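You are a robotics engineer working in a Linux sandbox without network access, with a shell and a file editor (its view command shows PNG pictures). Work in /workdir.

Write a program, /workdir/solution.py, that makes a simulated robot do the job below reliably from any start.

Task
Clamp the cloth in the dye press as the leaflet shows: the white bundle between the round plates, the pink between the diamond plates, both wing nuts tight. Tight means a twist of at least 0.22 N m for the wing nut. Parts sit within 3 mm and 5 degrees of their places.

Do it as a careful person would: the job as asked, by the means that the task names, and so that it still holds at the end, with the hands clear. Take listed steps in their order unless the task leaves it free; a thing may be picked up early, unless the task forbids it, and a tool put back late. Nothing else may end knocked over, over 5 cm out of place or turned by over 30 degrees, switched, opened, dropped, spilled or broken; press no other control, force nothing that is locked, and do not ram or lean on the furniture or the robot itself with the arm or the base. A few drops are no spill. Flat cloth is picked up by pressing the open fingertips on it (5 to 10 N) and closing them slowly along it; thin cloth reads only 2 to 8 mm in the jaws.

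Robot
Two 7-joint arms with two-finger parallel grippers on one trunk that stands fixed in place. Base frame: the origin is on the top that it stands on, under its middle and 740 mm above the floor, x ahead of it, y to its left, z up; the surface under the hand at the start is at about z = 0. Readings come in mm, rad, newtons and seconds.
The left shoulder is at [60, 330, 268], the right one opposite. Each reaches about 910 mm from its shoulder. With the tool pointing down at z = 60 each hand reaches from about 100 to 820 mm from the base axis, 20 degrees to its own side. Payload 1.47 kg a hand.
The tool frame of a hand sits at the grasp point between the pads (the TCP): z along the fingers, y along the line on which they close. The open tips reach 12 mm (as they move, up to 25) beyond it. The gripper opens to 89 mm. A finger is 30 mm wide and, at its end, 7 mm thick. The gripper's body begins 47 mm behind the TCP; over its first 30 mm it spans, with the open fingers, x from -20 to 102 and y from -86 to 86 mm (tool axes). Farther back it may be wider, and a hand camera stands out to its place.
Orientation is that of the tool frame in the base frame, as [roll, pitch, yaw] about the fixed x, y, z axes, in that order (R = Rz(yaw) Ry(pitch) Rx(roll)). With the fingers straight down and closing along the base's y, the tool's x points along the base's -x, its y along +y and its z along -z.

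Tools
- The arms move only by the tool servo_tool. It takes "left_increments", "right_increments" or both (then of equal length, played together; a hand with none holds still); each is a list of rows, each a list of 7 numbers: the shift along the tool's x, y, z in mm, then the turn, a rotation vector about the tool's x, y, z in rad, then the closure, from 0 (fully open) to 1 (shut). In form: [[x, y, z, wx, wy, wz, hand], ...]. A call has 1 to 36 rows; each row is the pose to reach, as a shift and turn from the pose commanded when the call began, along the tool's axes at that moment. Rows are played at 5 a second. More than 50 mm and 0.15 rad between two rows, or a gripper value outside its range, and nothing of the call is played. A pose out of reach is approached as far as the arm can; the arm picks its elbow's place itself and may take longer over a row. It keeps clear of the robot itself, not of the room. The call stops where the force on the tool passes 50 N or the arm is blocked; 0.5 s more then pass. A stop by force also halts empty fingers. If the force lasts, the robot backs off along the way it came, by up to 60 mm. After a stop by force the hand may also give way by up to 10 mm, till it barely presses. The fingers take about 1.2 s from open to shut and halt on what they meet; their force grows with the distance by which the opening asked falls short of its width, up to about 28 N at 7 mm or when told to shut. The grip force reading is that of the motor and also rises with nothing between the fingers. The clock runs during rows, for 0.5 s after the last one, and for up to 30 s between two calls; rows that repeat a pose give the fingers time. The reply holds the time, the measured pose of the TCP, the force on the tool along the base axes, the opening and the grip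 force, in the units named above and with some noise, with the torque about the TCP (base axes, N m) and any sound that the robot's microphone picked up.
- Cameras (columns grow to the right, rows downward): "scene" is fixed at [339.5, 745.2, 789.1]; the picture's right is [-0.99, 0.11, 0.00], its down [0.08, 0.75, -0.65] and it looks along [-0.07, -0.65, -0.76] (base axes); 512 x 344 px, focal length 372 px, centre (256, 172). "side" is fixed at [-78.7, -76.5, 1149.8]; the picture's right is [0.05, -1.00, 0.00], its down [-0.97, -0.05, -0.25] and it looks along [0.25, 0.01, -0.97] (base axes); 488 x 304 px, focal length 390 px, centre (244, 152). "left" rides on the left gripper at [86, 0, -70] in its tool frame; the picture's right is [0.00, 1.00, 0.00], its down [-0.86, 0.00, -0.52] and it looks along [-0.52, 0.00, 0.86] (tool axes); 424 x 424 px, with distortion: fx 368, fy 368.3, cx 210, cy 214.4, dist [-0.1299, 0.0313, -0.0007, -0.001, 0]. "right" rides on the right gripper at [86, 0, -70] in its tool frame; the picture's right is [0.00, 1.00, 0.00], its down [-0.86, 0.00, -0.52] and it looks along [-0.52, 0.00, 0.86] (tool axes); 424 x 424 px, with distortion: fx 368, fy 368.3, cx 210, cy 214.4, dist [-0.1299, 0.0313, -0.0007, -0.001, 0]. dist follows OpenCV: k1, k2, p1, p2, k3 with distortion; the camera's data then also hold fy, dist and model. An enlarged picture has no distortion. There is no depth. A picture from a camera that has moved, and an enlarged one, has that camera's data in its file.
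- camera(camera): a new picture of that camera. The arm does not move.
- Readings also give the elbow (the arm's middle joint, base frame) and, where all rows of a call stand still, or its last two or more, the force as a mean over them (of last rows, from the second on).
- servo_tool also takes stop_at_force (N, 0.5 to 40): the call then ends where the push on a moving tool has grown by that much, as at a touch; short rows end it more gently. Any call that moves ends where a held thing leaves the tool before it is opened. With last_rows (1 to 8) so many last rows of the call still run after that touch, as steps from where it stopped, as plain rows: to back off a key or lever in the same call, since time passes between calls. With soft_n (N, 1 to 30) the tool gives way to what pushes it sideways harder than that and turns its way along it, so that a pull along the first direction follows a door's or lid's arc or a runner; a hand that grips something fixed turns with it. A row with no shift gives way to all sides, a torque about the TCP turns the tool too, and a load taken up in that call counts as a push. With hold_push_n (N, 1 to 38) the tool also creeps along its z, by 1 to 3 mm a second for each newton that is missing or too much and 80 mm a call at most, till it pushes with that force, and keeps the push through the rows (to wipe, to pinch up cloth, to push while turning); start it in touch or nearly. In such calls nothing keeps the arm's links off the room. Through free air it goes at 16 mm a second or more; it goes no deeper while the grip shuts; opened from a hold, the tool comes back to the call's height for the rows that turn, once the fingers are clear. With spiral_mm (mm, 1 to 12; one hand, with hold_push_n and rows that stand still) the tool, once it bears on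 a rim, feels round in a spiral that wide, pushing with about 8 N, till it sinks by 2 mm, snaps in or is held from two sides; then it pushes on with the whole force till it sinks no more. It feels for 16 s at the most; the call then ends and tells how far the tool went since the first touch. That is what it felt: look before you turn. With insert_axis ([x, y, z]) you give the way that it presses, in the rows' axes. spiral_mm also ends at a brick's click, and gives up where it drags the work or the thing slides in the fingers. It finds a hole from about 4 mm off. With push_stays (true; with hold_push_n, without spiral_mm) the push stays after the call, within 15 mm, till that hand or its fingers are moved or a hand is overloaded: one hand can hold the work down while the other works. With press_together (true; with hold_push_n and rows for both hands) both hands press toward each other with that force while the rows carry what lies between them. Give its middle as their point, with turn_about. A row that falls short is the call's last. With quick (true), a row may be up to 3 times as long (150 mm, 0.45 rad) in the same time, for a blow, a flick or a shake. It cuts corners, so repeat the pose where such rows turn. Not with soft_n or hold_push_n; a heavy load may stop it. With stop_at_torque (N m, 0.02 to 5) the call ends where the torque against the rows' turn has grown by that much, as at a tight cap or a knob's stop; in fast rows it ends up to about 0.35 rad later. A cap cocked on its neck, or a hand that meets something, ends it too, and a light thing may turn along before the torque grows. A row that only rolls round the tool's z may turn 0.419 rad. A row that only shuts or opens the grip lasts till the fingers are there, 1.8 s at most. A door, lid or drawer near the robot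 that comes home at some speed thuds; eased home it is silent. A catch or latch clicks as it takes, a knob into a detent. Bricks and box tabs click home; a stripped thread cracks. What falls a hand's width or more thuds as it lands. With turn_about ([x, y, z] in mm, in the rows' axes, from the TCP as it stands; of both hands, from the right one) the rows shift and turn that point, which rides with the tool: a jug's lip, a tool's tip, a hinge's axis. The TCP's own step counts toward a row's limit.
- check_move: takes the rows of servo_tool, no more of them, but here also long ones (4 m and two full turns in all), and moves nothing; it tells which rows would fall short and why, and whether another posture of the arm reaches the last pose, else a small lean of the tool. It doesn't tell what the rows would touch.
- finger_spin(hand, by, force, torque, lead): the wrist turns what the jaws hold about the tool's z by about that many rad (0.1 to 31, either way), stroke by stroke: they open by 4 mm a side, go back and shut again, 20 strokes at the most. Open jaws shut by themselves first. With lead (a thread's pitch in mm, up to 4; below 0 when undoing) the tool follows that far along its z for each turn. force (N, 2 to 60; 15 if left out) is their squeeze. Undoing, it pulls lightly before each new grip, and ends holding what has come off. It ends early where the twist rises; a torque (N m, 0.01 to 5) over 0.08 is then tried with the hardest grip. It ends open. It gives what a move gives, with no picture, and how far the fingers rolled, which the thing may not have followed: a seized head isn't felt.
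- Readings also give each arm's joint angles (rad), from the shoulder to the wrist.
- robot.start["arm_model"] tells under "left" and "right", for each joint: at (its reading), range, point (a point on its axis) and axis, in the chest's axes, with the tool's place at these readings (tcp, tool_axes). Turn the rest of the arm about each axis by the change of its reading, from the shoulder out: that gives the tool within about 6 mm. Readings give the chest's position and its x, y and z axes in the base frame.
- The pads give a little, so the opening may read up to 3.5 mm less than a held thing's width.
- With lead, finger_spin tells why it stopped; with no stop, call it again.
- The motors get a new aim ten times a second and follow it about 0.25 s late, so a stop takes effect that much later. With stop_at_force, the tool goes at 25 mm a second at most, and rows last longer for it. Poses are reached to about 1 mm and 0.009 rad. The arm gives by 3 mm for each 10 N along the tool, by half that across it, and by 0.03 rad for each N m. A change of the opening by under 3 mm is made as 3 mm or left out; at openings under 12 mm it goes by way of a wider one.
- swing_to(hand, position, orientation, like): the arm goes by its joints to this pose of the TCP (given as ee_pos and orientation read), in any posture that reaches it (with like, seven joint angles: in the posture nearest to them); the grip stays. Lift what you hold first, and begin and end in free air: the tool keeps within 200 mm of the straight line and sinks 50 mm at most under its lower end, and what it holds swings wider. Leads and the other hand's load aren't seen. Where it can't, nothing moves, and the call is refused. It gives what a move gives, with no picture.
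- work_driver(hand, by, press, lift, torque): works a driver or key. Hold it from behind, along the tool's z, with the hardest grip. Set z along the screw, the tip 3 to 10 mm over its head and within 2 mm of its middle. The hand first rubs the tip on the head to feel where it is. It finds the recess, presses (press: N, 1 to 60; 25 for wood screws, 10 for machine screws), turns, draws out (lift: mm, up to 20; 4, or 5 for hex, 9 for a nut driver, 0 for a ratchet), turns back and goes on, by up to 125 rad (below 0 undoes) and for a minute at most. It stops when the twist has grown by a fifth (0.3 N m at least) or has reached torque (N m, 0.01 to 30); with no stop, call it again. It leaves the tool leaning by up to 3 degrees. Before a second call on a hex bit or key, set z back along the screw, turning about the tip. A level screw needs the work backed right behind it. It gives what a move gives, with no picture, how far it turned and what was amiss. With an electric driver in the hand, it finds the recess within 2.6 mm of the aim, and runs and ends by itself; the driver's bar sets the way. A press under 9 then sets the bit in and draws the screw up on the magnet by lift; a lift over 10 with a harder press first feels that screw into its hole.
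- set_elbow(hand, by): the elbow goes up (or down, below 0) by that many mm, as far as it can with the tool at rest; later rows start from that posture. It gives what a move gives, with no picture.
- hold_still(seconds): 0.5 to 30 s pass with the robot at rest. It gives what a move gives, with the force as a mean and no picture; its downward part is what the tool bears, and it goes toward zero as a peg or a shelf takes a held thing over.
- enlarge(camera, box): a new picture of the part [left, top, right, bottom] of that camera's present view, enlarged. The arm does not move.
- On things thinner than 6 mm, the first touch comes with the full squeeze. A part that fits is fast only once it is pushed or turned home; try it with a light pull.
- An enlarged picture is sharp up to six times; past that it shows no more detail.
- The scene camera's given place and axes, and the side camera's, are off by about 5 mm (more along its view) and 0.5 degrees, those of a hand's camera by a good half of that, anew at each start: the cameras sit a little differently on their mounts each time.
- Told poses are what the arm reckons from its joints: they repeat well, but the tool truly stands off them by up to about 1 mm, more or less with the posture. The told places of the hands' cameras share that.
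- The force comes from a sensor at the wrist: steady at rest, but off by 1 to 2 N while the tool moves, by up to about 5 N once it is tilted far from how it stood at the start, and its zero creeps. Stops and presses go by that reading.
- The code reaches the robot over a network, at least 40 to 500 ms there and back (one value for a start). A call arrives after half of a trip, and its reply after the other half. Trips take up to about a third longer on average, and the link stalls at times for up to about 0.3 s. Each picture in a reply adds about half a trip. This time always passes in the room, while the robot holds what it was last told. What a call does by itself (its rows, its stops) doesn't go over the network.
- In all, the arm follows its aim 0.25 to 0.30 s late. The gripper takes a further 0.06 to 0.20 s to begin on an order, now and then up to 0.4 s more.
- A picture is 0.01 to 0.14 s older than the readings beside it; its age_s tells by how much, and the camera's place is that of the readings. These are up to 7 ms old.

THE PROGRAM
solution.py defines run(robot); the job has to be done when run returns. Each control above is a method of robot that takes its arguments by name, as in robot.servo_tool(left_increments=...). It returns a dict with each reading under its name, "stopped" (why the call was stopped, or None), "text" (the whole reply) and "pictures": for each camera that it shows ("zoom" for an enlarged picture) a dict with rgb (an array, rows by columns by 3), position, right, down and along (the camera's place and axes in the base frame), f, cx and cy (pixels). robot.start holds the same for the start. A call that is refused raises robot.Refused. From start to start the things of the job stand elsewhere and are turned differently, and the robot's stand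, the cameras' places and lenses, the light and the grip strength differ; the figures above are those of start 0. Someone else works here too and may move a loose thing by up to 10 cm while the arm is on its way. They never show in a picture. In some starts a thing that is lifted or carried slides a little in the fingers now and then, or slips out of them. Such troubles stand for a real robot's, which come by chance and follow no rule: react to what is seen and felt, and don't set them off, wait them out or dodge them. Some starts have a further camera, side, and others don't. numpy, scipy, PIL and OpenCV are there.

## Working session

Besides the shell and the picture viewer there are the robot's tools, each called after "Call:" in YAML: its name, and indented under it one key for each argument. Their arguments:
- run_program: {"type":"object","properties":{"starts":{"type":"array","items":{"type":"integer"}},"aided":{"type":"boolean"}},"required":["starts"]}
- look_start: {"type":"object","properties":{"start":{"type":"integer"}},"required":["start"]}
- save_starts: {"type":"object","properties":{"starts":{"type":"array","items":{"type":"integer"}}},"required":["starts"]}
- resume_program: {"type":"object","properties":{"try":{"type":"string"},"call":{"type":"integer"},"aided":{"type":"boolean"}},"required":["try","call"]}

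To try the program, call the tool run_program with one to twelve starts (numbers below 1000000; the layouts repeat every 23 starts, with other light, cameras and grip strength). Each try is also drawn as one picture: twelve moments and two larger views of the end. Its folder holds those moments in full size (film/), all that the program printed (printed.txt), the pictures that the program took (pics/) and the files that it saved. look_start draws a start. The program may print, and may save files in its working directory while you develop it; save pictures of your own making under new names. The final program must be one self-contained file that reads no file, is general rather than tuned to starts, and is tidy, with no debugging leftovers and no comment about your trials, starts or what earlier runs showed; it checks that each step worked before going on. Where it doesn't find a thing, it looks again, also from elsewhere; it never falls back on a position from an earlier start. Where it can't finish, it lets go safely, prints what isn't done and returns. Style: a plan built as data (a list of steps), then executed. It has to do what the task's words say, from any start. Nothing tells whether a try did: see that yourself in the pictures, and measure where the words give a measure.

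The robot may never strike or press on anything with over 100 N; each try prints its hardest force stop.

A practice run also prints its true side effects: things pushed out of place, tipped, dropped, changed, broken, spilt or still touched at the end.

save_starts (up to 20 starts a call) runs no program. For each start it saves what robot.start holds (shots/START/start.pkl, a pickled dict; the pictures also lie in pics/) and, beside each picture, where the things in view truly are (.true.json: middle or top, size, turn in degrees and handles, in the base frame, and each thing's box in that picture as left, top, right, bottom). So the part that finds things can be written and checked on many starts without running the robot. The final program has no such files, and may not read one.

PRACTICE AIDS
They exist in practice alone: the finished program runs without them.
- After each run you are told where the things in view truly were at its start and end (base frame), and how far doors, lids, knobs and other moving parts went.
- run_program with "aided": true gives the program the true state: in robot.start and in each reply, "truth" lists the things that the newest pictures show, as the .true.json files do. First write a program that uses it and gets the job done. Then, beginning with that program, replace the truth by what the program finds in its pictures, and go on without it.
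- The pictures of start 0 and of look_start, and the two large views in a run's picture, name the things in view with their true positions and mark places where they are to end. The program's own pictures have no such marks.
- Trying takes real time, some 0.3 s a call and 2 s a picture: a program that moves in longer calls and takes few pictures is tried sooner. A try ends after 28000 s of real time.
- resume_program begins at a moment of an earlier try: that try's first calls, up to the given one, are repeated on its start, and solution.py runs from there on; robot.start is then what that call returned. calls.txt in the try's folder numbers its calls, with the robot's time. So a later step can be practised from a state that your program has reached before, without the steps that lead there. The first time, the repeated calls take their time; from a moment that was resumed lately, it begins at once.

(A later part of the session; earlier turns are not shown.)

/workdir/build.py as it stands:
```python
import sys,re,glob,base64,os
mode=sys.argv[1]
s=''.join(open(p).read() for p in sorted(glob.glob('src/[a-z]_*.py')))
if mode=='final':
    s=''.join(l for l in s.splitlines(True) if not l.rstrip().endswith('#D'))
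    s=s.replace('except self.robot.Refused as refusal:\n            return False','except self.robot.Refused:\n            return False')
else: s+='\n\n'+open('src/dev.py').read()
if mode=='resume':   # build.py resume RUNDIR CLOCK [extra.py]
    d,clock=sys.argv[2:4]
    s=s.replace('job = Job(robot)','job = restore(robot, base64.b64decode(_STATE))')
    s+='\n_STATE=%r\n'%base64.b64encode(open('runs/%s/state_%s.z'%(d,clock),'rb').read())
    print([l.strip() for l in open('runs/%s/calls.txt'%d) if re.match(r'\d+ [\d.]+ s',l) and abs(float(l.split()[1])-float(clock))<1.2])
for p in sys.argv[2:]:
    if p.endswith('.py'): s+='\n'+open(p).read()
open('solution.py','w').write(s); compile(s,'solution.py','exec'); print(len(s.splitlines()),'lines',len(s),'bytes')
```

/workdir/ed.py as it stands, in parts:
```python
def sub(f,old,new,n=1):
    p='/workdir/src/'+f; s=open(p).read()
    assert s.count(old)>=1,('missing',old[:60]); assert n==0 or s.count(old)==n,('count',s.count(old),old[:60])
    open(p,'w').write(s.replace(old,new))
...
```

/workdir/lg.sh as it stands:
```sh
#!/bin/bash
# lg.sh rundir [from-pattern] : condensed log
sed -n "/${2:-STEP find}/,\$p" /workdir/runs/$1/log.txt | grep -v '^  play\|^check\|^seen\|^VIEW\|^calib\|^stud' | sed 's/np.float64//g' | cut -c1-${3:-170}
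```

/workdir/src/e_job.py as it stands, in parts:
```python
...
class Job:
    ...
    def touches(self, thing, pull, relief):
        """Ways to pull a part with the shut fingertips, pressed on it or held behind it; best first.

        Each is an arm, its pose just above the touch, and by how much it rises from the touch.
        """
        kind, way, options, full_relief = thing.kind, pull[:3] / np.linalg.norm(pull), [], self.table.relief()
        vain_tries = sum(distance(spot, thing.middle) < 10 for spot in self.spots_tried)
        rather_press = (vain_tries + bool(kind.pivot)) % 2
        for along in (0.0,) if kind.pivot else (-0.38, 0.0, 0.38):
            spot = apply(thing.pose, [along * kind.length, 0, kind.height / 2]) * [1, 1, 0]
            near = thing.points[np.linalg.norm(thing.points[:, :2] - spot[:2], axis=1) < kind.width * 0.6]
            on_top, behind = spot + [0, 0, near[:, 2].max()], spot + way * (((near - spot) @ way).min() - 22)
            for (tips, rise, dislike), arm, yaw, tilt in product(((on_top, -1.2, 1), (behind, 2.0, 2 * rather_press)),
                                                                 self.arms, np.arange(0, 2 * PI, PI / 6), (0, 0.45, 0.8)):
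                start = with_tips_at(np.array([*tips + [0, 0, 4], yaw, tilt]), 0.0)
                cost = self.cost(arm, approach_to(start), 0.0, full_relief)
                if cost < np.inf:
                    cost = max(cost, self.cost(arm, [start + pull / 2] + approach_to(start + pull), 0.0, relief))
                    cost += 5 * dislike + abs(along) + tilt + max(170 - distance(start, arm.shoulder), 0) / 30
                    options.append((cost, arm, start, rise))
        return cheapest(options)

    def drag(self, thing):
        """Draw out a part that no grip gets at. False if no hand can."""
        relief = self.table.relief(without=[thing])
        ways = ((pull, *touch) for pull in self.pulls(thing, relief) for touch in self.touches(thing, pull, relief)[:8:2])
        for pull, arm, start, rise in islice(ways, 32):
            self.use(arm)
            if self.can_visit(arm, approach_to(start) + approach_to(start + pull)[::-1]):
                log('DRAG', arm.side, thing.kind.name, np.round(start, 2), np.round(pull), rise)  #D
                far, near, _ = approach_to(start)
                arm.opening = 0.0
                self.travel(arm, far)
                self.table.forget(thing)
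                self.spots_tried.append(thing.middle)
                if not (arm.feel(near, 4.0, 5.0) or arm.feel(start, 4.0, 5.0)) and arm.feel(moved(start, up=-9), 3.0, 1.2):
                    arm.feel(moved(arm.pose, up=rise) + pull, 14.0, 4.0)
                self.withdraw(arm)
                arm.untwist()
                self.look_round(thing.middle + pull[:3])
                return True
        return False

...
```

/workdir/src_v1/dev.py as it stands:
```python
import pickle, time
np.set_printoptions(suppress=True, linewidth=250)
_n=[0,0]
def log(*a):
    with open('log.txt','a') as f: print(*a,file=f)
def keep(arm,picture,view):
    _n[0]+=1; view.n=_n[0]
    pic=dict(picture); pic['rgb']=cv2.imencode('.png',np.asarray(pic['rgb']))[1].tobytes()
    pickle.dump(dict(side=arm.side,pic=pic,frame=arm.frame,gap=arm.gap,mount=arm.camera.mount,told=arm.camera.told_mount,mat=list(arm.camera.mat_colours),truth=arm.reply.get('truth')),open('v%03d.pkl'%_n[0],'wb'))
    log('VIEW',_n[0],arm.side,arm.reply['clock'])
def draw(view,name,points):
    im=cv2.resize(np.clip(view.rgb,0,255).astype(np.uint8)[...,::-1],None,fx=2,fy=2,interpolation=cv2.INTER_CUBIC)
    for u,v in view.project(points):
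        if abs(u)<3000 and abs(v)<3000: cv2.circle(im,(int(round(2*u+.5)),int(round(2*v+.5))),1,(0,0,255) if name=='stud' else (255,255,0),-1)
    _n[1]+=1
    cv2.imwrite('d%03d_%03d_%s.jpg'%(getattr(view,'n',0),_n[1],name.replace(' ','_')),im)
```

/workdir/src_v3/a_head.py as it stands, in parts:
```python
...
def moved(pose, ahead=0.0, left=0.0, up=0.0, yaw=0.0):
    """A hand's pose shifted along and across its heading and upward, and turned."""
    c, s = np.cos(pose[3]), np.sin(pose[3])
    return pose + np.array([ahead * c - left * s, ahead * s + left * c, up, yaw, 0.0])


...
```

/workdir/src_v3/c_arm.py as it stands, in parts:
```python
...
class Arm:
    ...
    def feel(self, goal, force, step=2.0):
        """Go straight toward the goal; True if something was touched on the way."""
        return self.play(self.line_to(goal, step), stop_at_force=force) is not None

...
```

```bash
cd /workdir; cat > tmp/e1.py <<'E'
from ed import *
sub('e_job.py','(on_top, -1.2, 1)','(on_top, -2.2, 1)')
sub('e_job.py','arm.feel(moved(arm.pose, up=rise) + pull, 14.0, 4.0)','arm.feel(moved(arm.pose, up=rise) + pull, 18.0, 4.0)')
E
PYTHONPATH=. python3 tmp/e1.py
for n in 3 4 6 12; do printf '_co=Job.carry_out\nJob.carry_out=lambda s,plan:_co(s,plan[:%d]) and []\n' $n > tmp/upto$n.py; done
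ls runs/027_start61/state_*; ./lg.sh 027_start61 "STEP first round" 150 | grep -v "^recog" | head -60; python3 build.py resume 027_start61 84.5 tmp/upto6.py
```

```text
runs/027_start61/state_0.0.z
runs/027_start61/state_135.3.z
runs/027_start61/state_160.4.z
runs/027_start61/state_311.1.z
runs/027_start61/state_350.8.z
runs/027_start61/state_361.6.z
runs/027_start61/state_394.3.z
runs/027_start61/state_410.9.z
runs/027_start61/state_454.6.z
runs/027_start61/state_466.1.z
runs/027_start61/state_492.0.z
runs/027_start61/state_525.9.z
runs/027_start61/state_537.7.z
runs/027_start61/state_64.9.z
runs/027_start61/state_84.5.z
STEP first round plate 0 84.5 17 22:09:34
PICK left round plate [315. 285.   4.] Grip(yaw=(1.4070530890219848), tilt=0.0, ahead=-4.0, by=1, rise=0.0, tip_back=0.0)
gripped 51.9 51.7 27.2 [0.1 0.  0. ]
INHAND round plate [-3.47  0.65 25.3 ] change [-0.09  0.64  0.4 ] [ 0.    -0.007 -0.   ] 0.83 [0.81 0.47]
LOWER first round plate left 71.18 entry -35.82
LOWER first round plate left 70.68 entry -36.32
NOT IN -36.32
PRESS left 187.59 77.98 86.01 135.94
TROUBLE the round plate slipped out of the fingers
STEP first round plate 1 135.3 19 22:10:39
PRESS left 187.37 77.9 86.08 136.24
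INPLACE first round plate [-2.69 -2.69  0.  ] -3.9 0.5
  hunt round plate [171.3  89.   25.2] [ 77.   1. 118.] 0.7 False
  hunt round plate [171.5  89.   25.5] [-77.  -2. -62.] 0.7 False
  hunt round plate [171.4  89.   25.3] [ 77.   1. 118.] 0.7 False
  hunt round plate [164.4  85.7   4.5] [  0.   0. 117.] 0.66 True
STEP first round plate 0 160.4 23 22:11:07
PICK left round plate [178. 308.   4.] Grip(yaw=(1.1889380527866589), tilt=0.62, ahead=(52.0), by=1, rise=0.0, tip_back=0.0)
gripped 23.9 24.0 27.8 [-0.2  0.   0.2]
SETDOWN [352.69 232.7   30.88   4.19   0.62]
PICK left round plate [380. 280.   4.] Grip(yaw=(-2.1012005040032733), tilt=0.0, ahead=-4.0, by=1, rise=0.0, tip_back=0.0)
gripped 51.9 51.7 27.6 [0.2 0.2 0.7]
INHAND round plate [-3.96  0.49 25.03] change [-0.03  0.5   0.53] [ 0.    -0.003 -0.002] 0.87 [0.66 0.56]
LOWER first round plate left 70.96 entry -36.04
LOWER first round plate left 70.46 entry -36.54
NOT IN -36.54
PRESS left 186.72 77.81 86.19 135.28
INHAND round plate [-4.03  0.47 26.1 ] change [-0.07 -0.02  1.07] [-0.    -0.001  0.03 ] 0.86 [0.68 0.52]
LOWER first round plate left 8.08 entry -98.92
LOWER first round plate left 8.08 entry -98.92
NOT IN -98.92
PRESS left 187.12 77.63 86.1 135.86
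INHAND round plate [-4.08  0.52 25.97] change [-0.05  0.04 -0.13] [ 0.   -0.01  0.  ] 0.85 [0.56 0.52]
LOWER first round plate left 7.88 entry -99.12
LOWER first round plate left 8.08 entry -98.92
NOT IN -98.92
PRESS left 187.05 77.83 86.16 135.99
INHAND round plate [-4.1   0.53 25.87] change [-0.03  0.01 -0.1 ] [ 0.    -0.005  0.   ] 0.86 [0.57 0.52]
TROUBLE the round plate slipped out of the fingers
STEP first round plate 1 311.1 28 22:14:10
PRESS left 186.98 77.81 86.38 135.37
INPLACE first round plate [-0.57 -1.41  0.  ] -1.4 0.79
  hunt round plate [169.2  67.3  77.9] [ 44. -42. -78.] 0.58 False
  hunt round plate [168.9  63.6  76.9] [ 37. -43. -78.] 0.57 False
  hunt round plate [172.   59.   82.7] [-40.  42. 100.] 0.56 False
  hunt round plate [169.2  67.3  77.9] [ 44. -42. -78.] 0.58 False
STEP first round plate 0 350.8 35 22:14:54
PICK left round plate [169.  67.  78.] Grip(yaw=(2.3502767765036783), tilt=0.0, ahead=(0.0), by=1, rise=0.0, tip_back=0.0)
TROUBLE the fingers met something above the round plate
STEP first round plate 1 361.6 35 22:15:05
PRESS left 185.18 78.46 84.09 135.04
UNCONFIRMED
PRESS left 185.8 76.96 84.71 137.16
INPLACE first round plate [-0.32 -0.11  0.  ] -0.0 0.6
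  hunt round plate [187.9  80.3 107.1] [-27. -14. -94.] 0.73 False
  hunt round plate [187.9  80.8 104.1] [-57. -16. -94.] 0.69 False
  hunt round plate [189.4  82.5 105.2] [59. 16. 86.] 0.68 False
  hunt round plate [187.9  80.3 107.1] [-27. -14. -94.] 0.73 False
STEP first round plate 0 394.3 40 22:15:39
PICK left round plate [188.  80. 107.] Grip(yaw=(1.377398868407368), tilt=0.0, ahead=(0.0), by=1, rise=0.0, tip_back=0.0)
['46 83.4 s servo_tool', '47 84.5 s hold_still', '48 84.6 s enlarge', '49 85.0 s check_move']
2262 lines 723854 bytes
```

```bash
cd /workdir; tail -c 300 solution.py; grep -n "on_top, -" src/e_job.py; ls runs | tail -3
```

```text
f60/sv7o+E6v/2X8h+Jfk+9Y/frzoi2IW/226QNf+mVfuPr16df4rnjs9796evPq9X99MVSfTh/dOE53Z/rlx//o6u2rd69+d/UeNtCHJ887fWH8xnrUuLV/7/gqfjMeby/+fjymW/sl0zu/5XWRRf7++m/0b5Wjfvv4qN+Jx3uL3z1+/Xvx+Jpbjx3XTE/dfvTF3//YSxYfDXt68U8ff/KaW1/x/wPEkzlr'

_co=Job.carry_out
Job.carry_out=lambda s,plan:_co(s,plan[:6]) and []
512:            for (tips, rise, dislike), arm, yaw, tilt in product(((on_top, -2.2, 1), (behind, 2.0, 2 * rather_press)),
027_start74
027_start75
028_start54
```

Call:
resume_program:
  try: "027_start61"
  call: 48

```text
start 61: the program ran to its end; ended at 305 s after 170 calls; force stops 0; side effects: none; picture: runs/029_start61/film.png
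truly, at the start (base frame, mm): dye press base middle [187.0, 77.0, 59.0], turned 86.0 degrees; round plate middle [181.0, 309.0, 5.0], turned 68.0 degrees; white cloth bundle middle [194.0, 503.0, 9.0], turned -90.0 degrees; round plate middle [314.0, 283.0, 5.0], turned -100.0 degrees; diamond plate middle [150.0, -130.0, 5.0], turned -117.0 degrees; pink cloth bundle middle [199.0, -312.0, 9.0], turned -57.0 degrees; diamond plate middle [373.0, -118.0, 5.0], turned -115.0 degrees; clamp bar middle [370.0, 100.0, 6.0], turned -90.0 degrees; thick washer middle [474.0, 245.0, 4.0], turned 133.0 degrees; thick washer middle [436.0, 95.0, 4.0], turned -9.0 degrees; wing nut middle [300.0, 111.0, 8.0], turned -1.0 degrees; wing nut middle [294.0, 0.0, 10.0], turned -4.0 degrees; leaflet middle [618.0, 74.0, 133.0], turned -90.0 degrees; sealed dye tub middle [515.0, -280.0, 42.0], turned -74.0 degrees; sealed dye tub middle [515.0, 480.0, 42.0], turned -101.0 degrees
truly, at the end (base frame, mm): dye press base middle [187.0, 77.0, 59.0], turned 86.0 degrees; round plate middle [188.0, 77.0, 43.0], turned -94.0 degrees; white cloth bundle middle [188.0, 77.0, 29.0], turned 86.0 degrees; round plate middle [188.0, 77.0, 16.0], turned -94.0 degrees; diamond plate middle [150.0, -130.0, 5.0], turned -117.0 degrees; pink cloth bundle middle [199.0, -312.0, 9.0], turned -57.0 degrees; diamond plate middle [373.0, -118.0, 5.0], turned -115.0 degrees; clamp bar middle [370.0, 100.0, 6.0], turned -90.0 degrees; thick washer middle [474.0, 245.0, 4.0], turned 133.0 degrees; thick washer middle [436.0, 95.0, 4.0], turned -9.0 degrees; wing nut middle [300.0, 111.0, 8.0], turned -1.0 degrees; wing nut middle [294.0, 0.0, 10.0], turned -4.0 degrees; sealed dye tub middle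 [355.0, -450.0, 42.0], turned -83.0 degrees
white bundle: the white bundle slipped out of the fingers
```

```bash
cd /workdir; ./lg.sh 029_start61 STEP 150 | grep -v "^recog" | head -70
```

```text
STEP first round plate 0 84.6 0 01:06:24
PICK left round plate [315. 285.   4.] Grip(yaw=(1.4070530890219848), tilt=0.0, ahead=-4.0, by=1, rise=0.0, tip_back=0.0)
gripped 51.9 51.7 24.5 [0.  0.  0.5]
INHAND round plate [-3.65  0.66 25.03] change [-0.18  0.66  0.43] [ 0.    -0.007  0.   ] 0.83 [0.82 0.48]
LOWER first round plate left -0.65 entry -107.65
PRESS left 187.14 78.03 86.02 136.14
INPLACE first round plate [-0.2  -1.19  0.  ] -0.1 1.83
STEP white bundle 0 135.2 3 01:07:08
PICK left white bundle [192. 503.   9.] Grip(yaw=(4.71214419586831), tilt=-0.25, ahead=(0.0), by=1, rise=0.0, tip_back=0.0)
gripped 54.0 53.4 25.6 [0.4 0.  0.5]
SETDOWN [374.15 280.    28.4    3.14  -0.25]
TROUBLE the white bundle slipped out of the fingers
STEP white bundle 1 157.9 5 01:07:26
PRESS left 187.67 78.15 85.87 136.07
INPLACE white bundle [6.43 7.22 0.  ] 0.1 0.77
  hunt white bundle [236.8 487.3   9. ] [ 0.  0. 75.] 0.97 True
  hunt white bundle [236.5 487.3   9. ] [ 0.  0. 75.] 0.97 True
  hunt white bundle [236.5 487.3   9. ] [ 0.  0. 75.] 0.97 True
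  hunt white bundle [236.8 487.3   9. ] [ 0.  0. 75.] 0.97 True
STEP white bundle 0 187.7 8 01:07:51
PICK left white bundle [237. 487.   9.] Grip(yaw=(4.45332547958227), tilt=0.0, ahead=-4.0, by=1, rise=0.0, tip_back=0.0)
gripped 54.0 53.4 25.9 [ 0.2 -0.1  0.8]
INHAND white bundle [-3.94  0.51 26.08] change [ 0.43  0.52 -0.53] [-0.     0.002 -0.005] 0.99 [0.89 0.72]
LOWER white bundle left 0.34 entry -7.66
PRESS left 187.84 77.61 85.97 135.58
INPLACE white bundle [ 0.71 -0.52  0.  ] -0.1 1.96
STEP centre the white bundle 0 226.2 10 01:08:27
PRESS left 187.79 77.76 85.95 135.5
INPLACE white bundle [ 0.85 -0.54  0.  ] -0.2 1.89
STEP second round plate 0 228.8 11 01:08:29
PICK left round plate [180. 310.   4.] Grip(yaw=(4.321425688098744), tilt=-0.45, ahead=(-52.0), by=1, rise=0.0, tip_back=0.0)
gripped 23.9 24.0 25.1 [-0.1  0.   0.2]
SETDOWN [423.75 305.26  30.78   3.67  -0.45]
UNTWIST left [ 1.813 -0.63  -1.709  2.005 -0.337  1.433  0.831]
UNTWISTED [-0.003 -0.677  0.     2.189  0.003  1.632 -0.002] None
PICK left round plate [381. 280.   4.] Grip(yaw=(3.6633119727574255), tilt=0.0, ahead=-4.0, by=1, rise=0.0, tip_back=0.0)
gripped 51.9 51.7 25.2 [ 0.1 -0.2  0.7]
INHAND round plate [-5.67  0.48 24.73] change [-0.26  0.49  0.74] [ 0.    -0.005 -0.001] 0.85 [0.75 0.57]
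LOWER second round plate left -0.67 entry -80.67
PRESS left 186.94 77.73 85.87 136.16
INPLACE second round plate [-0.14 -0.68  0.  ] -0.2 1.82
```

```bash
cd /workdir; python3 build.py resume 027_start61 135.3 tmp/upto3.py
```

```text
['89 135.3 s servo_tool']
2262 lines 754166 bytes
```

Call:
resume_program:
  try: "027_start61"
  call: 89

```text
start 61: the program ran to its end; ended at 247 s after 71 calls; force stops 0; side effects: none; picture: runs/030_start61/film.png
truly, at the start (base frame, mm): dye press base middle [187.0, 77.0, 59.0], turned 86.0 degrees; round plate middle [181.0, 309.0, 5.0], turned 68.0 degrees; white cloth bundle middle [194.0, 503.0, 9.0], turned -90.0 degrees; round plate middle [314.0, 283.0, 5.0], turned -100.0 degrees; diamond plate middle [150.0, -130.0, 5.0], turned -117.0 degrees; pink cloth bundle middle [199.0, -312.0, 9.0], turned -57.0 degrees; diamond plate middle [373.0, -118.0, 5.0], turned -115.0 degrees; clamp bar middle [370.0, 100.0, 6.0], turned -90.0 degrees; thick washer middle [474.0, 245.0, 4.0], turned 133.0 degrees; thick washer middle [436.0, 95.0, 4.0], turned -9.0 degrees; wing nut middle [300.0, 111.0, 8.0], turned -1.0 degrees; wing nut middle [294.0, 0.0, 10.0], turned -4.0 degrees; leaflet middle [618.0, 74.0, 133.0], turned -90.0 degrees; sealed dye tub middle [515.0, -280.0, 42.0], turned -74.0 degrees; sealed dye tub middle [515.0, 480.0, 42.0], turned -101.0 degrees
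truly, at the end (base frame, mm): dye press base middle [187.0, 77.0, 59.0], turned 86.0 degrees; round plate middle [181.0, 309.0, 5.0], turned 68.0 degrees; white cloth bundle middle [194.0, 503.0, 9.0], turned -90.0 degrees; round plate middle [188.0, 77.0, 16.0], turned -94.0 degrees; diamond plate middle [150.0, -130.0, 5.0], turned -117.0 degrees; pink cloth bundle middle [199.0, -312.0, 9.0], turned -57.0 degrees; diamond plate middle [373.0, -118.0, 5.0], turned -115.0 degrees; clamp bar middle [370.0, 100.0, 6.0], turned -90.0 degrees; thick washer middle [474.0, 245.0, 4.0], turned 133.0 degrees; thick washer middle [436.0, 95.0, 4.0], turned -9.0 degrees; wing nut middle [300.0, 111.0, 8.0], turned -1.0 degrees; wing nut middle [294.0, 0.0, 10.0], turned -4.0 degrees; sealed dye tub middle [355.0, 650.0, 42.0], turned -110.0 degrees
```

```bash
cd /workdir; ./lg.sh 030_start61 STEP 150 | grep -v "^recog" | head -70;  python3 build.py resume 027_start61 311.1 tmp/upto3.py
```

```text
STEP first round plate 1 136.6 0 01:10:51
PRESS left 187.57 77.85 86.2 135.92
INPLACE first round plate [1.11 0.6  0.  ] -0.4 0.43
  hunt round plate [173.2  93.3  17.4] [ 17.  -0. 128.] 0.83 False
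  hunt round plate [173.2  93.3  17.4] [ 17.  -0. 128.] 0.83 False
  hunt round plate [172.8  93.   15.9] [  0.   0. -52.] 0.82 False
  hunt round plate [173.2  93.3  17.4] [ 17.  -0. 128.] 0.83 False
STEP first round plate 0 165.8 5 01:11:16
PICK right round plate [173.  93.  17.] Grip(yaw=(-0.9104322785707781), tilt=-0.45, ahead=(51.999842739721124), by=1, rise=0.0, tip_back=0.0)
gripped 23.9 25.6 28.0 [ 0.1 -1.1  3. ]
SETDOWN [ 233.65 -106.72   34.64    3.67   -0.45]
PICK right round plate [279. -80.   4.] Grip(yaw=(3.6660480832712197), tilt=0.0, ahead=-4.0, by=1, rise=0.0, tip_back=0.0)
gripped 51.9 51.7 26.2 [-0.3 -0.7  0.2]
INHAND round plate [-4.34  0.82 25.91] change [-0.12  0.84  1.61] [-0.    -0.002  0.028] 0.87 [0.83 0.55]
LOWER first round plate left 0.09 entry -106.91
PRESS right 188.37 77.85 85.85 136.46
INPLACE first round plate [ 0.5  -0.34  0.  ] 0.2 1.84
['218 310.1 s servo_tool', '219 311.1 s hold_still', '220 311.6 s servo_tool']
2262 lines 783550 bytes
```

Call:
resume_program:
  try: "027_start61"
  call: 219

```text
start 61: the program ran to its end; ended at 747 s after 336 calls; force stops 0; side effects: dye press nut1 is still touched; picture: runs/031_start61/film.png
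truly, at the start (base frame, mm): dye press base middle [187.0, 77.0, 59.0], turned 86.0 degrees; round plate middle [181.0, 309.0, 5.0], turned 68.0 degrees; white cloth bundle middle [194.0, 503.0, 9.0], turned -90.0 degrees; round plate middle [314.0, 283.0, 5.0], turned -100.0 degrees; diamond plate middle [150.0, -130.0, 5.0], turned -117.0 degrees; pink cloth bundle middle [199.0, -312.0, 9.0], turned -57.0 degrees; diamond plate middle [373.0, -118.0, 5.0], turned -115.0 degrees; clamp bar middle [370.0, 100.0, 6.0], turned -90.0 degrees; thick washer middle [474.0, 245.0, 4.0], turned 133.0 degrees; thick washer middle [436.0, 95.0, 4.0], turned -9.0 degrees; wing nut middle [300.0, 111.0, 8.0], turned -1.0 degrees; wing nut middle [294.0, 0.0, 10.0], turned -4.0 degrees; leaflet middle [618.0, 74.0, 133.0], turned -90.0 degrees; sealed dye tub middle [515.0, -280.0, 42.0], turned -74.0 degrees; sealed dye tub middle [515.0, 480.0, 42.0], turned -101.0 degrees
truly, at the end (base frame, mm): dye press base middle [187.0, 77.0, 59.0], turned 86.0 degrees; round plate middle [277.0, 23.0, 5.0], turned -95.0 degrees; white cloth bundle middle [194.0, 503.0, 9.0], turned -90.0 degrees; round plate middle [173.0, 91.0, 16.0], turned -53.0 degrees; diamond plate middle [150.0, -130.0, 5.0], turned -117.0 degrees; pink cloth bundle middle [199.0, -312.0, 9.0], turned -57.0 degrees; diamond plate middle [373.0, -118.0, 5.0], turned -115.0 degrees; clamp bar middle [365.0, 101.0, 6.0], turned -85.0 degrees; thick washer middle [474.0, 245.0, 4.0], turned 133.0 degrees; thick washer middle [436.0, 95.0, 4.0], turned -9.0 degrees; wing nut middle [315.0, 117.0, 8.0], turned -23.0 degrees; wing nut middle [316.0, 9.0, 10.0], turned 26.0 degrees; sealed dye tub middle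 [355.0, 650.0, 42.0], turned -110.0 degrees; leaflet middle [618.0, 74.0, 133.0], turned -90.0 degrees; sealed dye tub middle [515.0, -280.0, 42.0], turned -74.0 degrees
first round plate: the round plate slipped out of the fingers
first round plate: the fingers met something above the round plate
first round plate: the fingers met something above the round plate
first round plate: the fingers met something above the round plate
first round plate: the fingers met something above the round plate
first round plate: the fingers met something above the round plate
first round plate: the fingers met something above the round plate
first round plate: the fingers met something above the round plate
```

```bash
cd /workdir; ./lg.sh 031_start61 STEP 150 | grep -v "^recog" | head -90
```

```text
STEP first round plate 1 312.4 1 01:15:10
PRESS left 186.51 77.56 85.79 135.01
INPLACE first round plate [0.02 3.52 0.  ] 3.2 0.47
  hunt round plate [180.  310.5   4.5] [ 0.  0. 68.] 0.81 True
  hunt round plate [180.2 310.7   4.5] [ 0.  0. 68.] 0.81 True
  hunt round plate [180.  310.5   4.5] [ 0.  0. 68.] 0.81 True
STEP first round plate 0 340.5 3 01:15:32
PICK left round plate [180. 311.   4.] Grip(yaw=(4.322781499012834), tilt=-0.45, ahead=(-52.0), by=1, rise=0.0, tip_back=0.0)
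gripped 23.9 24.0 24.4 [ 0.1 -0.4  0.3]
SETDOWN [423.75 305.26  30.78   3.67  -0.45]
PICK left round plate [381. 281.   4.] Grip(yaw=(3.6664578709404174), tilt=0.0, ahead=-4.0, by=1, rise=0.0, tip_back=0.0)
gripped 51.9 51.7 25.0 [ 0.2 -0.3  1.2]
INHAND round plate [-3.44  0.44 25.47] change [0.15 0.43 0.98] [ 0.    -0.002 -0.   ] 0.86 [0.77 0.52]
LOWER first round plate left 7.91 entry -99.09
NUDGE 0.9 0.0 0.0
LOWER first round plate left 7.91 entry -99.09
NUDGE -0.9 0.0 0.0
LOWER first round plate left 8.11 entry -98.89
NUDGE 0.0 0.45 0.00675
LOWER first round plate left 8.01 entry -98.99
NUDGE 0.0 -0.45 -0.00675
LOWER first round plate left 7.91 entry -99.09
NUDGE 0.0 0.9 0.0
LOWER first round plate left 7.91 entry -99.09
NUDGE 0.0 -0.9 0.0
LOWER first round plate left 8.21 entry -98.79
NUDGE 0.0 0.27 -0.0108
LOWER first round plate left 7.91 entry -99.09
NUDGE 0.0 -0.27 0.0108
LOWER first round plate left 8.11 entry -98.89
NOT IN -98.89
PRESS left 187.44 78.13 86.2 135.28
INHAND round plate [-3.52  0.43 25.25] change [-0.19 -0.14 -0.22] [-0.    -0.003  0.003] 0.86 [0.77 0.53]
TROUBLE the round plate slipped out of the fingers
STEP first round plate 1 439.1 8 01:17:14
PRESS left 187.54 78.09 86.08 136.22
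INPLACE first round plate [-2.1   3.66  0.  ] 7.5 0.48
  hunt round plate [277.4  24.6   4.5] [ 0.  0. 85.] 0.82 True
  hunt round plate [277.4  24.6   4.5] [ 0.  0. 85.] 0.82 True
  hunt round plate [277.4  24.6   4.5] [ 0.  0. 85.] 0.82 True
  hunt round plate [277.4  24.6   4.5] [ 0.  0. 85.] 0.82 True
STEP first round plate 0 464.6 11 01:17:36
PICK right round plate [277.  25.   4.] Grip(yaw=(4.630972324425887), tilt=0.0, ahead=-4.0, by=1, rise=0.0, tip_back=0.0)
TROUBLE the fingers met something above the round plate
STEP first round plate 1 484.2 13 01:17:51
PRESS right 188.66 77.51 85.95 136.57
INPLACE first round plate [-2.31  1.58  0.  ] 5.6 0.48
  hunt round plate [277.6  23.9   4.5] [ 0.  0. 85.] 0.86 True
  hunt round plate [277.6  23.9   4.5] [ 0.  0. 85.] 0.86 True
  hunt round plate [277.6  23.9   4.5] [ 0.  0. 85.] 0.86 True
  hunt round plate [277.6  23.9   4.5] [ 0.  0. 85.] 0.86 True
STEP first round plate 0 515.1 16 01:18:16
PICK right round plate [278.  24.   4.] Grip(yaw=(4.625781557945414), tilt=0.0, ahead=-4.0, by=1, rise=0.0, tip_back=0.0)
TROUBLE the fingers met something above the round plate
STEP first round plate 1 528.4 18 01:18:27
PRESS right 188.44 77.91 86.02 136.39
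INPLACE first round plate [2.38 2.98 0.  ] 3.5 0.47
  hunt round plate [277.6  24.1   4.5] [ 0.  0. 85.] 0.86 True
  hunt round plate [277.6  24.1   4.5] [ 0.  0. 85.] 0.86 True
  hunt round plate [277.6  24.1   4.5] [ 0.  0. 85.] 0.86 True
  hunt round plate [277.6  24.1   4.5] [ 0.  0. 85.] 0.86 True
STEP first round plate 0 558.8 21 01:18:52
PICK right round plate [278.  24.   4.] Grip(yaw=(4.626653677685562), tilt=0.0, ahead=-4.0, by=1, rise=0.0, tip_back=0.0)
TROUBLE the fingers met something above the round plate
STEP first round plate 1 572.3 23 01:19:03
PRESS right 188.36 77.59 86.09 136.34
INPLACE first round plate [ 2.16 -0.3   0.  ] -0.3 0.42
  hunt round plate [277.7  24.    4.5] [ 0.  0. 85.] 0.86 True
  hunt round plate [277.7  24.    4.5] [ 0.  0. 85.] 0.86 True
  hunt round plate [277.7  24.    4.5] [ 0.  0. 85.] 0.86 True
  hunt round plate [277.7  24.    4.5] [ 0.  0. 85.] 0.86 True
STEP first round plate 0 603.0 26 01:19:30
PICK right round plate [278.  24.   4.] Grip(yaw=(4.626425474778468), tilt=0.0, ahead=-4.0, by=1, rise=0.0, tip_back=0.0)
TROUBLE the fingers met something above the round plate
STEP first round plate 1 616.2 27 01:19:41
PRESS right 188.26 77.59 86.03 136.71
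INPLACE first round plate [0.79 2.7  0.  ] 5.1 0.48
  hunt round plate [277.4  23.4   4.5] [ 0.  0. 85.] 0.86 True
  hunt round plate [277.5  23.7   4.5] [ 0.  0. 85.] 0.86 True
  hunt round plate [277.5  23.7   4.5] [ 0.  0. 85.] 0.86 True
  hunt round plate [277.4  23.4   4.5] [ 0.  0. 85.] 0.86 True
STEP first round plate 0 646.5 30 01:20:08
PICK right round plate [277.  23.   4.] Grip(yaw=(4.628640868689272), tilt=0.0, ahead=-4.0, by=1, rise=0.0, tip_back=0.0)
TROUBLE the fingers met something above the round plate
STEP first round plate 1 659.7 32 01:20:19
PRESS right 188.46 77.79 86.04 136.4
INPLACE first round plate [1.48 0.39 0.  ] 0.8 0.43
  hunt round plate [277.5  23.9   4.5] [ 0.  0. 85.] 0.86 True
  hunt round plate [277.5  23.9   4.5] [ 0.  0. 85.] 0.86 True
  hunt round plate [277.5  23.9   4.5] [ 0.  0. 85.] 0.86 True
```

```bash
cd /workdir; sed -n 1,528p src/b_vision.py | sed -n '/^def likeness/,$p'
```

```text
def likeness(view, kind, pose):
    """How well a part's colour fills its outline and stops there (up to 1), and the share of mat round it."""
    inside = view.silhouette(kind.shape, pose)
    width = np.clip(3 * view.pixels_per_mm(pose[:3, 3]), 3, 12)
    ring = (cv2.dilate(inside, disc(width + 1)) > cv2.dilate(inside, disc(1))) & (view.hidden == 0)
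    core = (cv2.erode(inside, disc(1)) > 0) & (view.hidden == 0)
    if core.sum() < 8 or ring.sum() < 8:
        return 0.0, 0.0
    own = view.colours[kind.colour]
    return float(own[core].mean() - own[ring].mean()), float(view.colours["mat"][ring].mean())


class Chart:
    """A raster over the table."""

    def __init__(self, cell, low=(-140, -840), high=(760, 840)):
        self.cell, self.low = cell, np.array(low, float)
        self.xy = np.stack(np.meshgrid(*(np.arange(a, b, cell, dtype=float) for a, b in zip(low, high))), -1)
        self.size = self.xy.shape[:2]

    def pixels(self, points):
        return (points[..., :2] - self.low) / self.cell

    def points(self, z):
        return np.dstack([self.xy, np.full(self.size, z)])

    def footprint(self, shape, pose):
        return shape.silhouette(lambda points: self.pixels(apply(pose, points)), self.size)

    def cells(self, points):
        columns, rows = np.moveaxis(np.round(self.pixels(points)).astype(int), -1, 0)
        return np.clip(rows, 0, self.size[0] - 1), np.clip(columns, 0, self.size[1] - 1)

    def read(self, raster, points):
        return raster[self.cells(points)]


def footprint_matches(view, mask, height, kernels, least):
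    """Places where the mask, seen from above, best matches one of the kernels, each with that kernel's index."""
    rows, columns = np.nonzero(mask[::3, ::3])
    if len(rows) < 4:
        return []
    spread = np.clip(hit_plane(view.frame, view.rays(3 * np.c_[columns, rows]), height)[:, :2], (-140, -840), (720, 840))
    margin = 1.5 * len(kernels[0])
    chart = Chart(3, spread.min(0) - margin, spread.max(0) + margin)
    above = sample(mask + np.float32(0.4) * view.hidden, view.project(chart.points(height)), outside=0.4)
    scores = np.array([cv2.filter2D(above, -1, kernel.astype(np.float32)) for kernel in kernels])
    best = scores.max(axis=0)
    peaks = sorted(np.argwhere((best > least) & (best == cv2.dilate(best, disc(7)))), key=lambda p: -best[tuple(p)])
    return [(np.r_[chart.xy[row, column], height], scores[:, row, column].argmax()) for row, column in peaks[:6]]


def large_part_guesses(view, kind, mask):
    radius = 3 * int(kind.length / 6 + 7)
    stencil = Chart(3, (-radius, -radius), (radius + 1, radius + 1))
    yaws, kernels = np.arange(0, PI, PI / 24), []
    for yaw in yaws:
        inside = stencil.footprint(kind.shape, turn("z", yaw))
        core, ring = cv2.erode(inside, disc(1)), cv2.dilate(inside, disc(3)) - inside
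        kernels.append(core / core.sum() - ring / ring.sum())
    for place, index in footprint_matches(view, mask, kind.height, kernels, 0.52):
        yield [flat_pose(*place[:2], yaws[index])]


def small_part_guesses(view, kind, mask):
    """For each spot of about the right size, the likeliest ways in which a small part may stand or lie."""
    yaws = np.arange(0, 2 * PI, PI / 9)
    if kind is NUT:
        families = [(np.eye(4), yaws[:9]), (toppled(kind, ON_ITS_WINGS), yaws)]
        families += [(toppled(kind, roll=roll), yaws) for roll in (0.0, -0.32, 0.32)]
    else:
        families = [(np.eye(4), yaws[:1]), (toppled(kind), yaws[:9])]
    away = np.linalg.norm(Chart(3, (-30, -30), (31, 31)).xy, axis=2)
    core, ring = away < 11, (away > kind.length / 2 + 4) & (away < kind.length / 2 + 11)

    def centroid(pixels):
        rows, columns = np.nonzero(pixels)
        return hit_plane(view.frame, view.rays([columns.mean(), rows.mean()]), 8.0)[0] if len(rows) else place

    for place, _ in footprint_matches(view, mask, 8.0, [core / core.sum() - ring / ring.sum()], 0.3):
        spot = mask & view.hull(place + np.pad(arc(kind.length / 2 + 6), ((0, 0), (0, 1))))
        middle = centroid(spot)

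        def centred(pose):
            pose = shift(*middle[:2]) @ pose
            return shift(*(middle - centroid(view.silhouette(kind.shape, pose)))) @ pose

        def overlap(pose):
            drawn = view.silhouette(kind.shape, pose)
            return np.count_nonzero(drawn & spot) / np.count_nonzero(drawn | spot)

        if spot.sum() > 20:
            yield [max((centred(turn("z", yaw) @ rest) for yaw in turns), key=overlap) for rest, turns in families]


def detect(view, kind, ignore=0):
    """The things of one kind that lie on the mat in this view, outside the pixels to ignore."""
    mask = view.colours[kind.colour] & (1 - ignore)
    things = []
    for guesses in (small_part_guesses if kind.pivot else large_part_guesses)(view, kind, mask):
        tried = []
        for guess in guesses:
            pose, support = fit([view], kind, guess, search=3.0 if kind.pivot else 7.0)
            filled, on_mat = likeness(view, kind, pose)
            seen = view.shows(apply(pose, kind.shape.points)).mean()
            if on_mat > 0.25 and seen > (0.9 if kind.pivot else 0.7):
                tried.append(Thing(kind, pose, (filled + support) / 2 - 0.3 * (1 - seen)))
        things += sorted(tried, key=lambda thing: -thing.score)[:1]
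    return [thing for thing in things if thing.score > 0.68]


class Hunt:
    """The search of several views for a part that may lie in any way, among things already known."""
    CELL = 2.5

    def __init__(self, views, kind, known):
        self.views, self.kind, self.clues = views, kind, []
        self.studs = [thing.middle for thing in known if thing.kind is STUD]
        for view in views:
            own = view.colours[kind.colour] > 0
            covered, explained = view.hidden > 0, np.zeros(view.size, bool)
            for thing in sorted(known, key=lambda thing: thing.middle[2]):
                inside = view.silhouette(thing.kind.shape, thing.pose)
                alike = own[inside > 0].sum() > 0.3 * inside.sum()
                explained[(cv2.dilate(inside, disc(3)) if alike else inside) > 0] = alike
                covered |= (inside > 0) & (thing.middle[2] > 22)
            self.clues.append((own & ~explained, own & explained, covered & ~own))

    def agreement(self, pose):
        """How well the part, at this pose, accounts for the pixels of its colour that nothing else explains."""
        matched = total = 0.0
        for view, (new, shared, covered) in zip(self.views, self.clues):
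            inside = view.silhouette(self.kind.shape, pose)
            near = cv2.dilate(inside, disc(10)) > inside
            inside = inside > 0
            matched += new[inside].sum() + 0.5 * shared[inside].sum()
            total += inside.sum() - 0.3 * shared[inside].sum() - 0.8 * covered[inside].sum() + new[near].sum()
        return matched / max(total, 1.0)

    def likelihood(self, points):
        """For each point, how much it looks like a piece of the part from all sides."""
        possible, evidence = 1.0, 0.0
        for view, (new, shared, covered) in zip(self.views, self.clues):
            pixels = view.project(points)
            allowed, seen = (cv2.dilate(np.float32(image), disc(1)) for image in (new | shared | covered, new + 0.4 * shared))
            possible *= 0.3 + 0.7 * sample(allowed, pixels, outside=1.0)
            evidence += sample(seen, pixels)
        return possible * evidence / len(self.views)

    def guesses(self, place, floor):
        """Likely poses near a place, by a random search; floor gives the height of what is known at any point."""
        chart = Chart(self.CELL, place[:2] - 190, place[:2] + 190)
        ground = floor(chart.xy) - 2
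        field = np.dstack([self.likelihood(chart.points(z)) * (z >= ground) for z in np.arange(0, 150, self.CELL)])
        field = np.pad(field.transpose(1, 0, 2), 1)
        origin = np.r_[chart.low, 0] - self.CELL
        half = np.array([self.kind.length, self.kind.width, self.kind.height]) / 2
        edge = self.kind.shape.points[::len(self.kind.shape.points) // 70] - [0, 0, half[2]]
        probes = np.vstack([edge * (1 - 1 / half), edge * (1 + 6 / half)])
        weights = np.repeat([1.0, -0.6], len(edge))
        random = np.random.default_rng(0)

        def scores(values, middles, turns):
            points = middles[:, None] + np.einsum("nij,pj->npi", turns.as_matrix(), probes)
            cells = np.clip(np.round((points - origin) / self.CELL).astype(int), 0, np.array(field.shape) - 1)
            return values[tuple(np.moveaxis(cells, 2, 0))] @ weights

        coarse, fine = (ndimage.gaussian_filter(field, sigma) for sigma in (1.2, 0.5))
        labels, count = ndimage.label(coarse > 0.55 * coarse.max())
        sizes = ndimage.sum(coarse ** 2, labels, np.arange(1, count + 1))
        for label in np.repeat(np.argsort(-sizes)[:3] + 1, 3):
            middles = origin + self.CELL * random.choice(np.argwhere(labels == label), 3000)
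            angles = random.uniform(-PI, PI, (3000, 3))
            angles[:, :2] *= random.uniform(0, 1, (3000, 2)) ** 3
            turns = Rotation.from_euler("xyz", angles)
            for spread in np.geomspace(7.0, 0.5, 14):
                best = np.repeat(np.argsort(-scores(coarse if spread > 2 else fine, middles, turns))[:40], 20)
                steps = spread * random.normal(size=(800, 6)) * random.uniform(size=(800, 1))
                middles = middles[best] + steps[:, :3]
                turns = turns[best] * Rotation.from_rotvec(steps[:, 3:] / half[[1, 0, 0]])
            best = int(np.argmax(scores(fine, middles, turns)))
            pose = shift(*middles[best])
            pose[:3, :3] = turns[best].as_matrix()
            yield pose @ turn("x", PI * (pose[2, 2] < 0 and self.kind is not NUT)) @ shift(z=-half[2])

    def refined(self, poses, freedom, search=3.0):
        poses = poses + [fit(self.views, self.kind, pose, freedom, search)[0] for pose in poses]
        return [Thing(self.kind, pose, self.agreement(pose)) for pose in poses]

    def could_lie(self, thing, floor):
        """Whether a part may be like this: on the mat only where that is free, high up only on the press."""
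        if thing.on_mat:
            return np.mean(floor(thing.points) == BASE_TOP) < 0.3
        return thing.points[:, 2].min() < 25 or any(distance(thing.middle, stud) < 90 for stud in self.studs)

    def find(self, place, floor):
        """The part, or None. It is taken to lie plainly on the mat unless another pose fits clearly better."""
        things = self.refined([thing.pose for view in self.views for thing in detect(view, self.kind)], ON_A_PLANE)
        if all(thing.score < 0.8 or not self.could_lie(thing, floor) for thing in things):
            things += self.refined(list(self.guesses(place, floor)), (3, 3, 3, 0.1, 0.1, 0.1))
            unrolled = [shift(*thing.middle) @ turn("z", heading(thing.pose)) @ turn("y", -np.arcsin(thing.pose[2, 0]))
                        @ shift(z=-self.kind.height / 2) for thing in sorted(things, key=lambda thing: -thing.score)[:12:2]]
            things += self.refined(unrolled, (10, 10, 10, 0.1, 0.1, 0.1), 8.0)
        things = [thing for thing in things if self.could_lie(thing, floor)]
        best = max(things, key=lambda thing: thing.score + 0.08 * thing.on_mat, default=None)
        for t in sorted(things, key=lambda t: -t.score)[:3] + [best] * bool(best): log('  hunt', t.kind.name, np.round(t.middle, 1), np.round(Rotation.from_matrix(t.pose[:3, :3]).as_euler('xyz', degrees=True)), round(t.score, 2), bool(t.on_mat))  #D
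        for view in self.views * bool(best): draw(view, 'hunt', best.points)  #D
        if best is None or best.score < 0.45:
            return None
        return Thing(self.kind, best.settled().pose, best.score) if best.on_mat and best.upright else best


def match_curves(view, curves, search):
    """The level shift, up to search, that lays curves best on the picture's edges, and how well (up to 1)."""
    points = np.vstack([(curve[1:] + curve[:-1]) / 2 for curve in curves])
    along = np.vstack([np.diff(view.project(curve), axis=0) for curve in curves])
    normals = along[:, ::-1] * [1, -1] / np.linalg.norm(along, axis=1, keepdims=True)
    scale = view.pixels_per_mm(points[0])
    offset = np.zeros(3)
    for radius, step, blur in ((search, 0.3, max(0.2 * scale, 0.5)), (0.5, 0.05, 0.4)):
        image = cv2.GaussianBlur(view.rgb, (0, 0), blur)
        offsets = offset + box_points((-radius, radius), (-radius, radius), (0, 0), step)
        pixels = view.project(points + offsets[:, None])
        gx, gy = (sample(cv2.Sobel(image, -1, *order, scale=1 / 8), pixels) for order in ((1, 0), (0, 1)))
        across = np.linalg.norm(gx * normals[:, :1] + gy * normals[:, 1:], axis=2)
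        total = np.sqrt((gx ** 2 + gy ** 2).sum(2))
        scores = ((across / (total + 1e-3)) ** 4 * total / (total + 5)).mean(1)
        offset = offsets[np.argmax(scores)]
    log('stud', np.round(offset, 2), round(scores.max(), 2)); draw(view, 'stud', points + offset)  #D
    return offset, scores.max() * (view.shows(points + offset).mean() > 0.9)


def ring(pose, radius, z, start=0.0, end=360.0):
    return apply(pose, np.insert(arc(radius, start, end), 2, z, axis=1))


def find_stud(view, expected, search):
    """The place of a stud's tip near the expected one, by the edges of its end and sides, or None."""
    toward = view.frame[:2, 3] - expected[:2]
    facing = flat_pose(expected[0], expected[1], np.arctan2(toward[1], toward[0]), STUD_TOP)
    curves = [ring(facing, 3.0, 0.0), ring(facing, 4.0, -1.0, 90, 270)]
    curves += [apply(facing, np.linspace((0, side, -1), (0, side, -14), 14)) for side in (-4, 4)]
    offset, score = match_curves(view, curves, search)
    return facing[:3, 3] + offset if score > 0.36 else None


def washer_shows(view, seat):
    """Whether a washer lies at this pose on the bar: its rim is an edge, and its top is less brown than the bar."""
    _, edge = match_curves(view, [ring(seat, WASHER.width / 2, WASHER.height)], 1.0)
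    top = np.vstack([ring(seat, radius, WASHER.height) for radius in (7, 9, 10.5)])
    bar = apply(seat, box_points((-30, -22), (-10, 10), (0, 0), 3))
    top, bar = (np.median(sample(view.warmth, view.project(points)[None])) for points in (top, bar))
    log('WASHER', round(edge, 2), round(top, 2), round(bar, 2))  #D
    return edge + 0.05 > np.clip(top / max(bar, 0.1), 0.35, 0.8)


def centred_on_edges(view, kind, pose, search):
    """A box-like part's pose, shifted so that all its visible edges match, whatever the colours beside them."""
    points = apply(pose, kind.shape.points)
    along = kind.shape.tangents @ pose[:3, :3].T
    facing = (np.cross(along, pose[:3, 2]) * (view.frame[:3, 3] - points)).sum(1) > 25
    visible = (facing | (kind.shape.points[:, 2] > kind.height / 2)) & view.shows(points)
    offset, _ = match_curves(view, np.stack([points - along, points + along], 1)[visible], search)
    return shift(*offset) @ pose


def centred_on_hole(view, kind, pose):
    """A plate's or the bar's pose, shifted so that the rim of its hole nearer the camera matches."""
    hole = min((pose @ shift(x) for x in (-STUD_OFFSET, STUD_OFFSET)), key=lambda at: distance(at[:3, 3], view.frame[:3, 3]))
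    offset, score = match_curves(view, [ring(hole, 4.95, kind.height)], 2.5)
    return shift(*offset) @ pose if score > 0.5 else pose


def find_leaflet(chart, bare):
    """The pose of the middle of the leaflet's front edge, from where the mat is seen to be bare."""
    depth, width, _ = LEAFLET_SIZE
    stencil = Chart(chart.cell, (-280, -280), (281, 281))
    found = []
    for yaw in np.radians(np.arange(-30, 31, 1.5)):
        x, y, _ = np.moveaxis(apply(turn("z", -yaw), stencil.points(0.0)), 2, 0)
        inside = (x > 0) & (x < 0.6 * depth) & (abs(y) < width / 2)
        rim = inside & ((x < 16) | (abs(y) > width / 2 - 16))
        ring = (x > -16) & (x < 0.3 * depth) & (abs(y) < width / 2 + 16) & ~inside
        kernel = ring / ring.sum() - rim / rim.sum() - inside / inside.sum()
        scores = cv2.filter2D(bare.astype(np.float32), -1, kernel.astype(np.float32))
        scores[(chart.xy[..., 0] < 250) | (chart.xy[..., 0] > 620)] = -1
        best = np.unravel_index(np.argmax(scores), scores.shape)
        found.append((scores[best], *chart.xy[best], yaw))
    log('leaflet', np.round(max(found), 2))  #D
    return flat_pose(*max(found)[1:])
```

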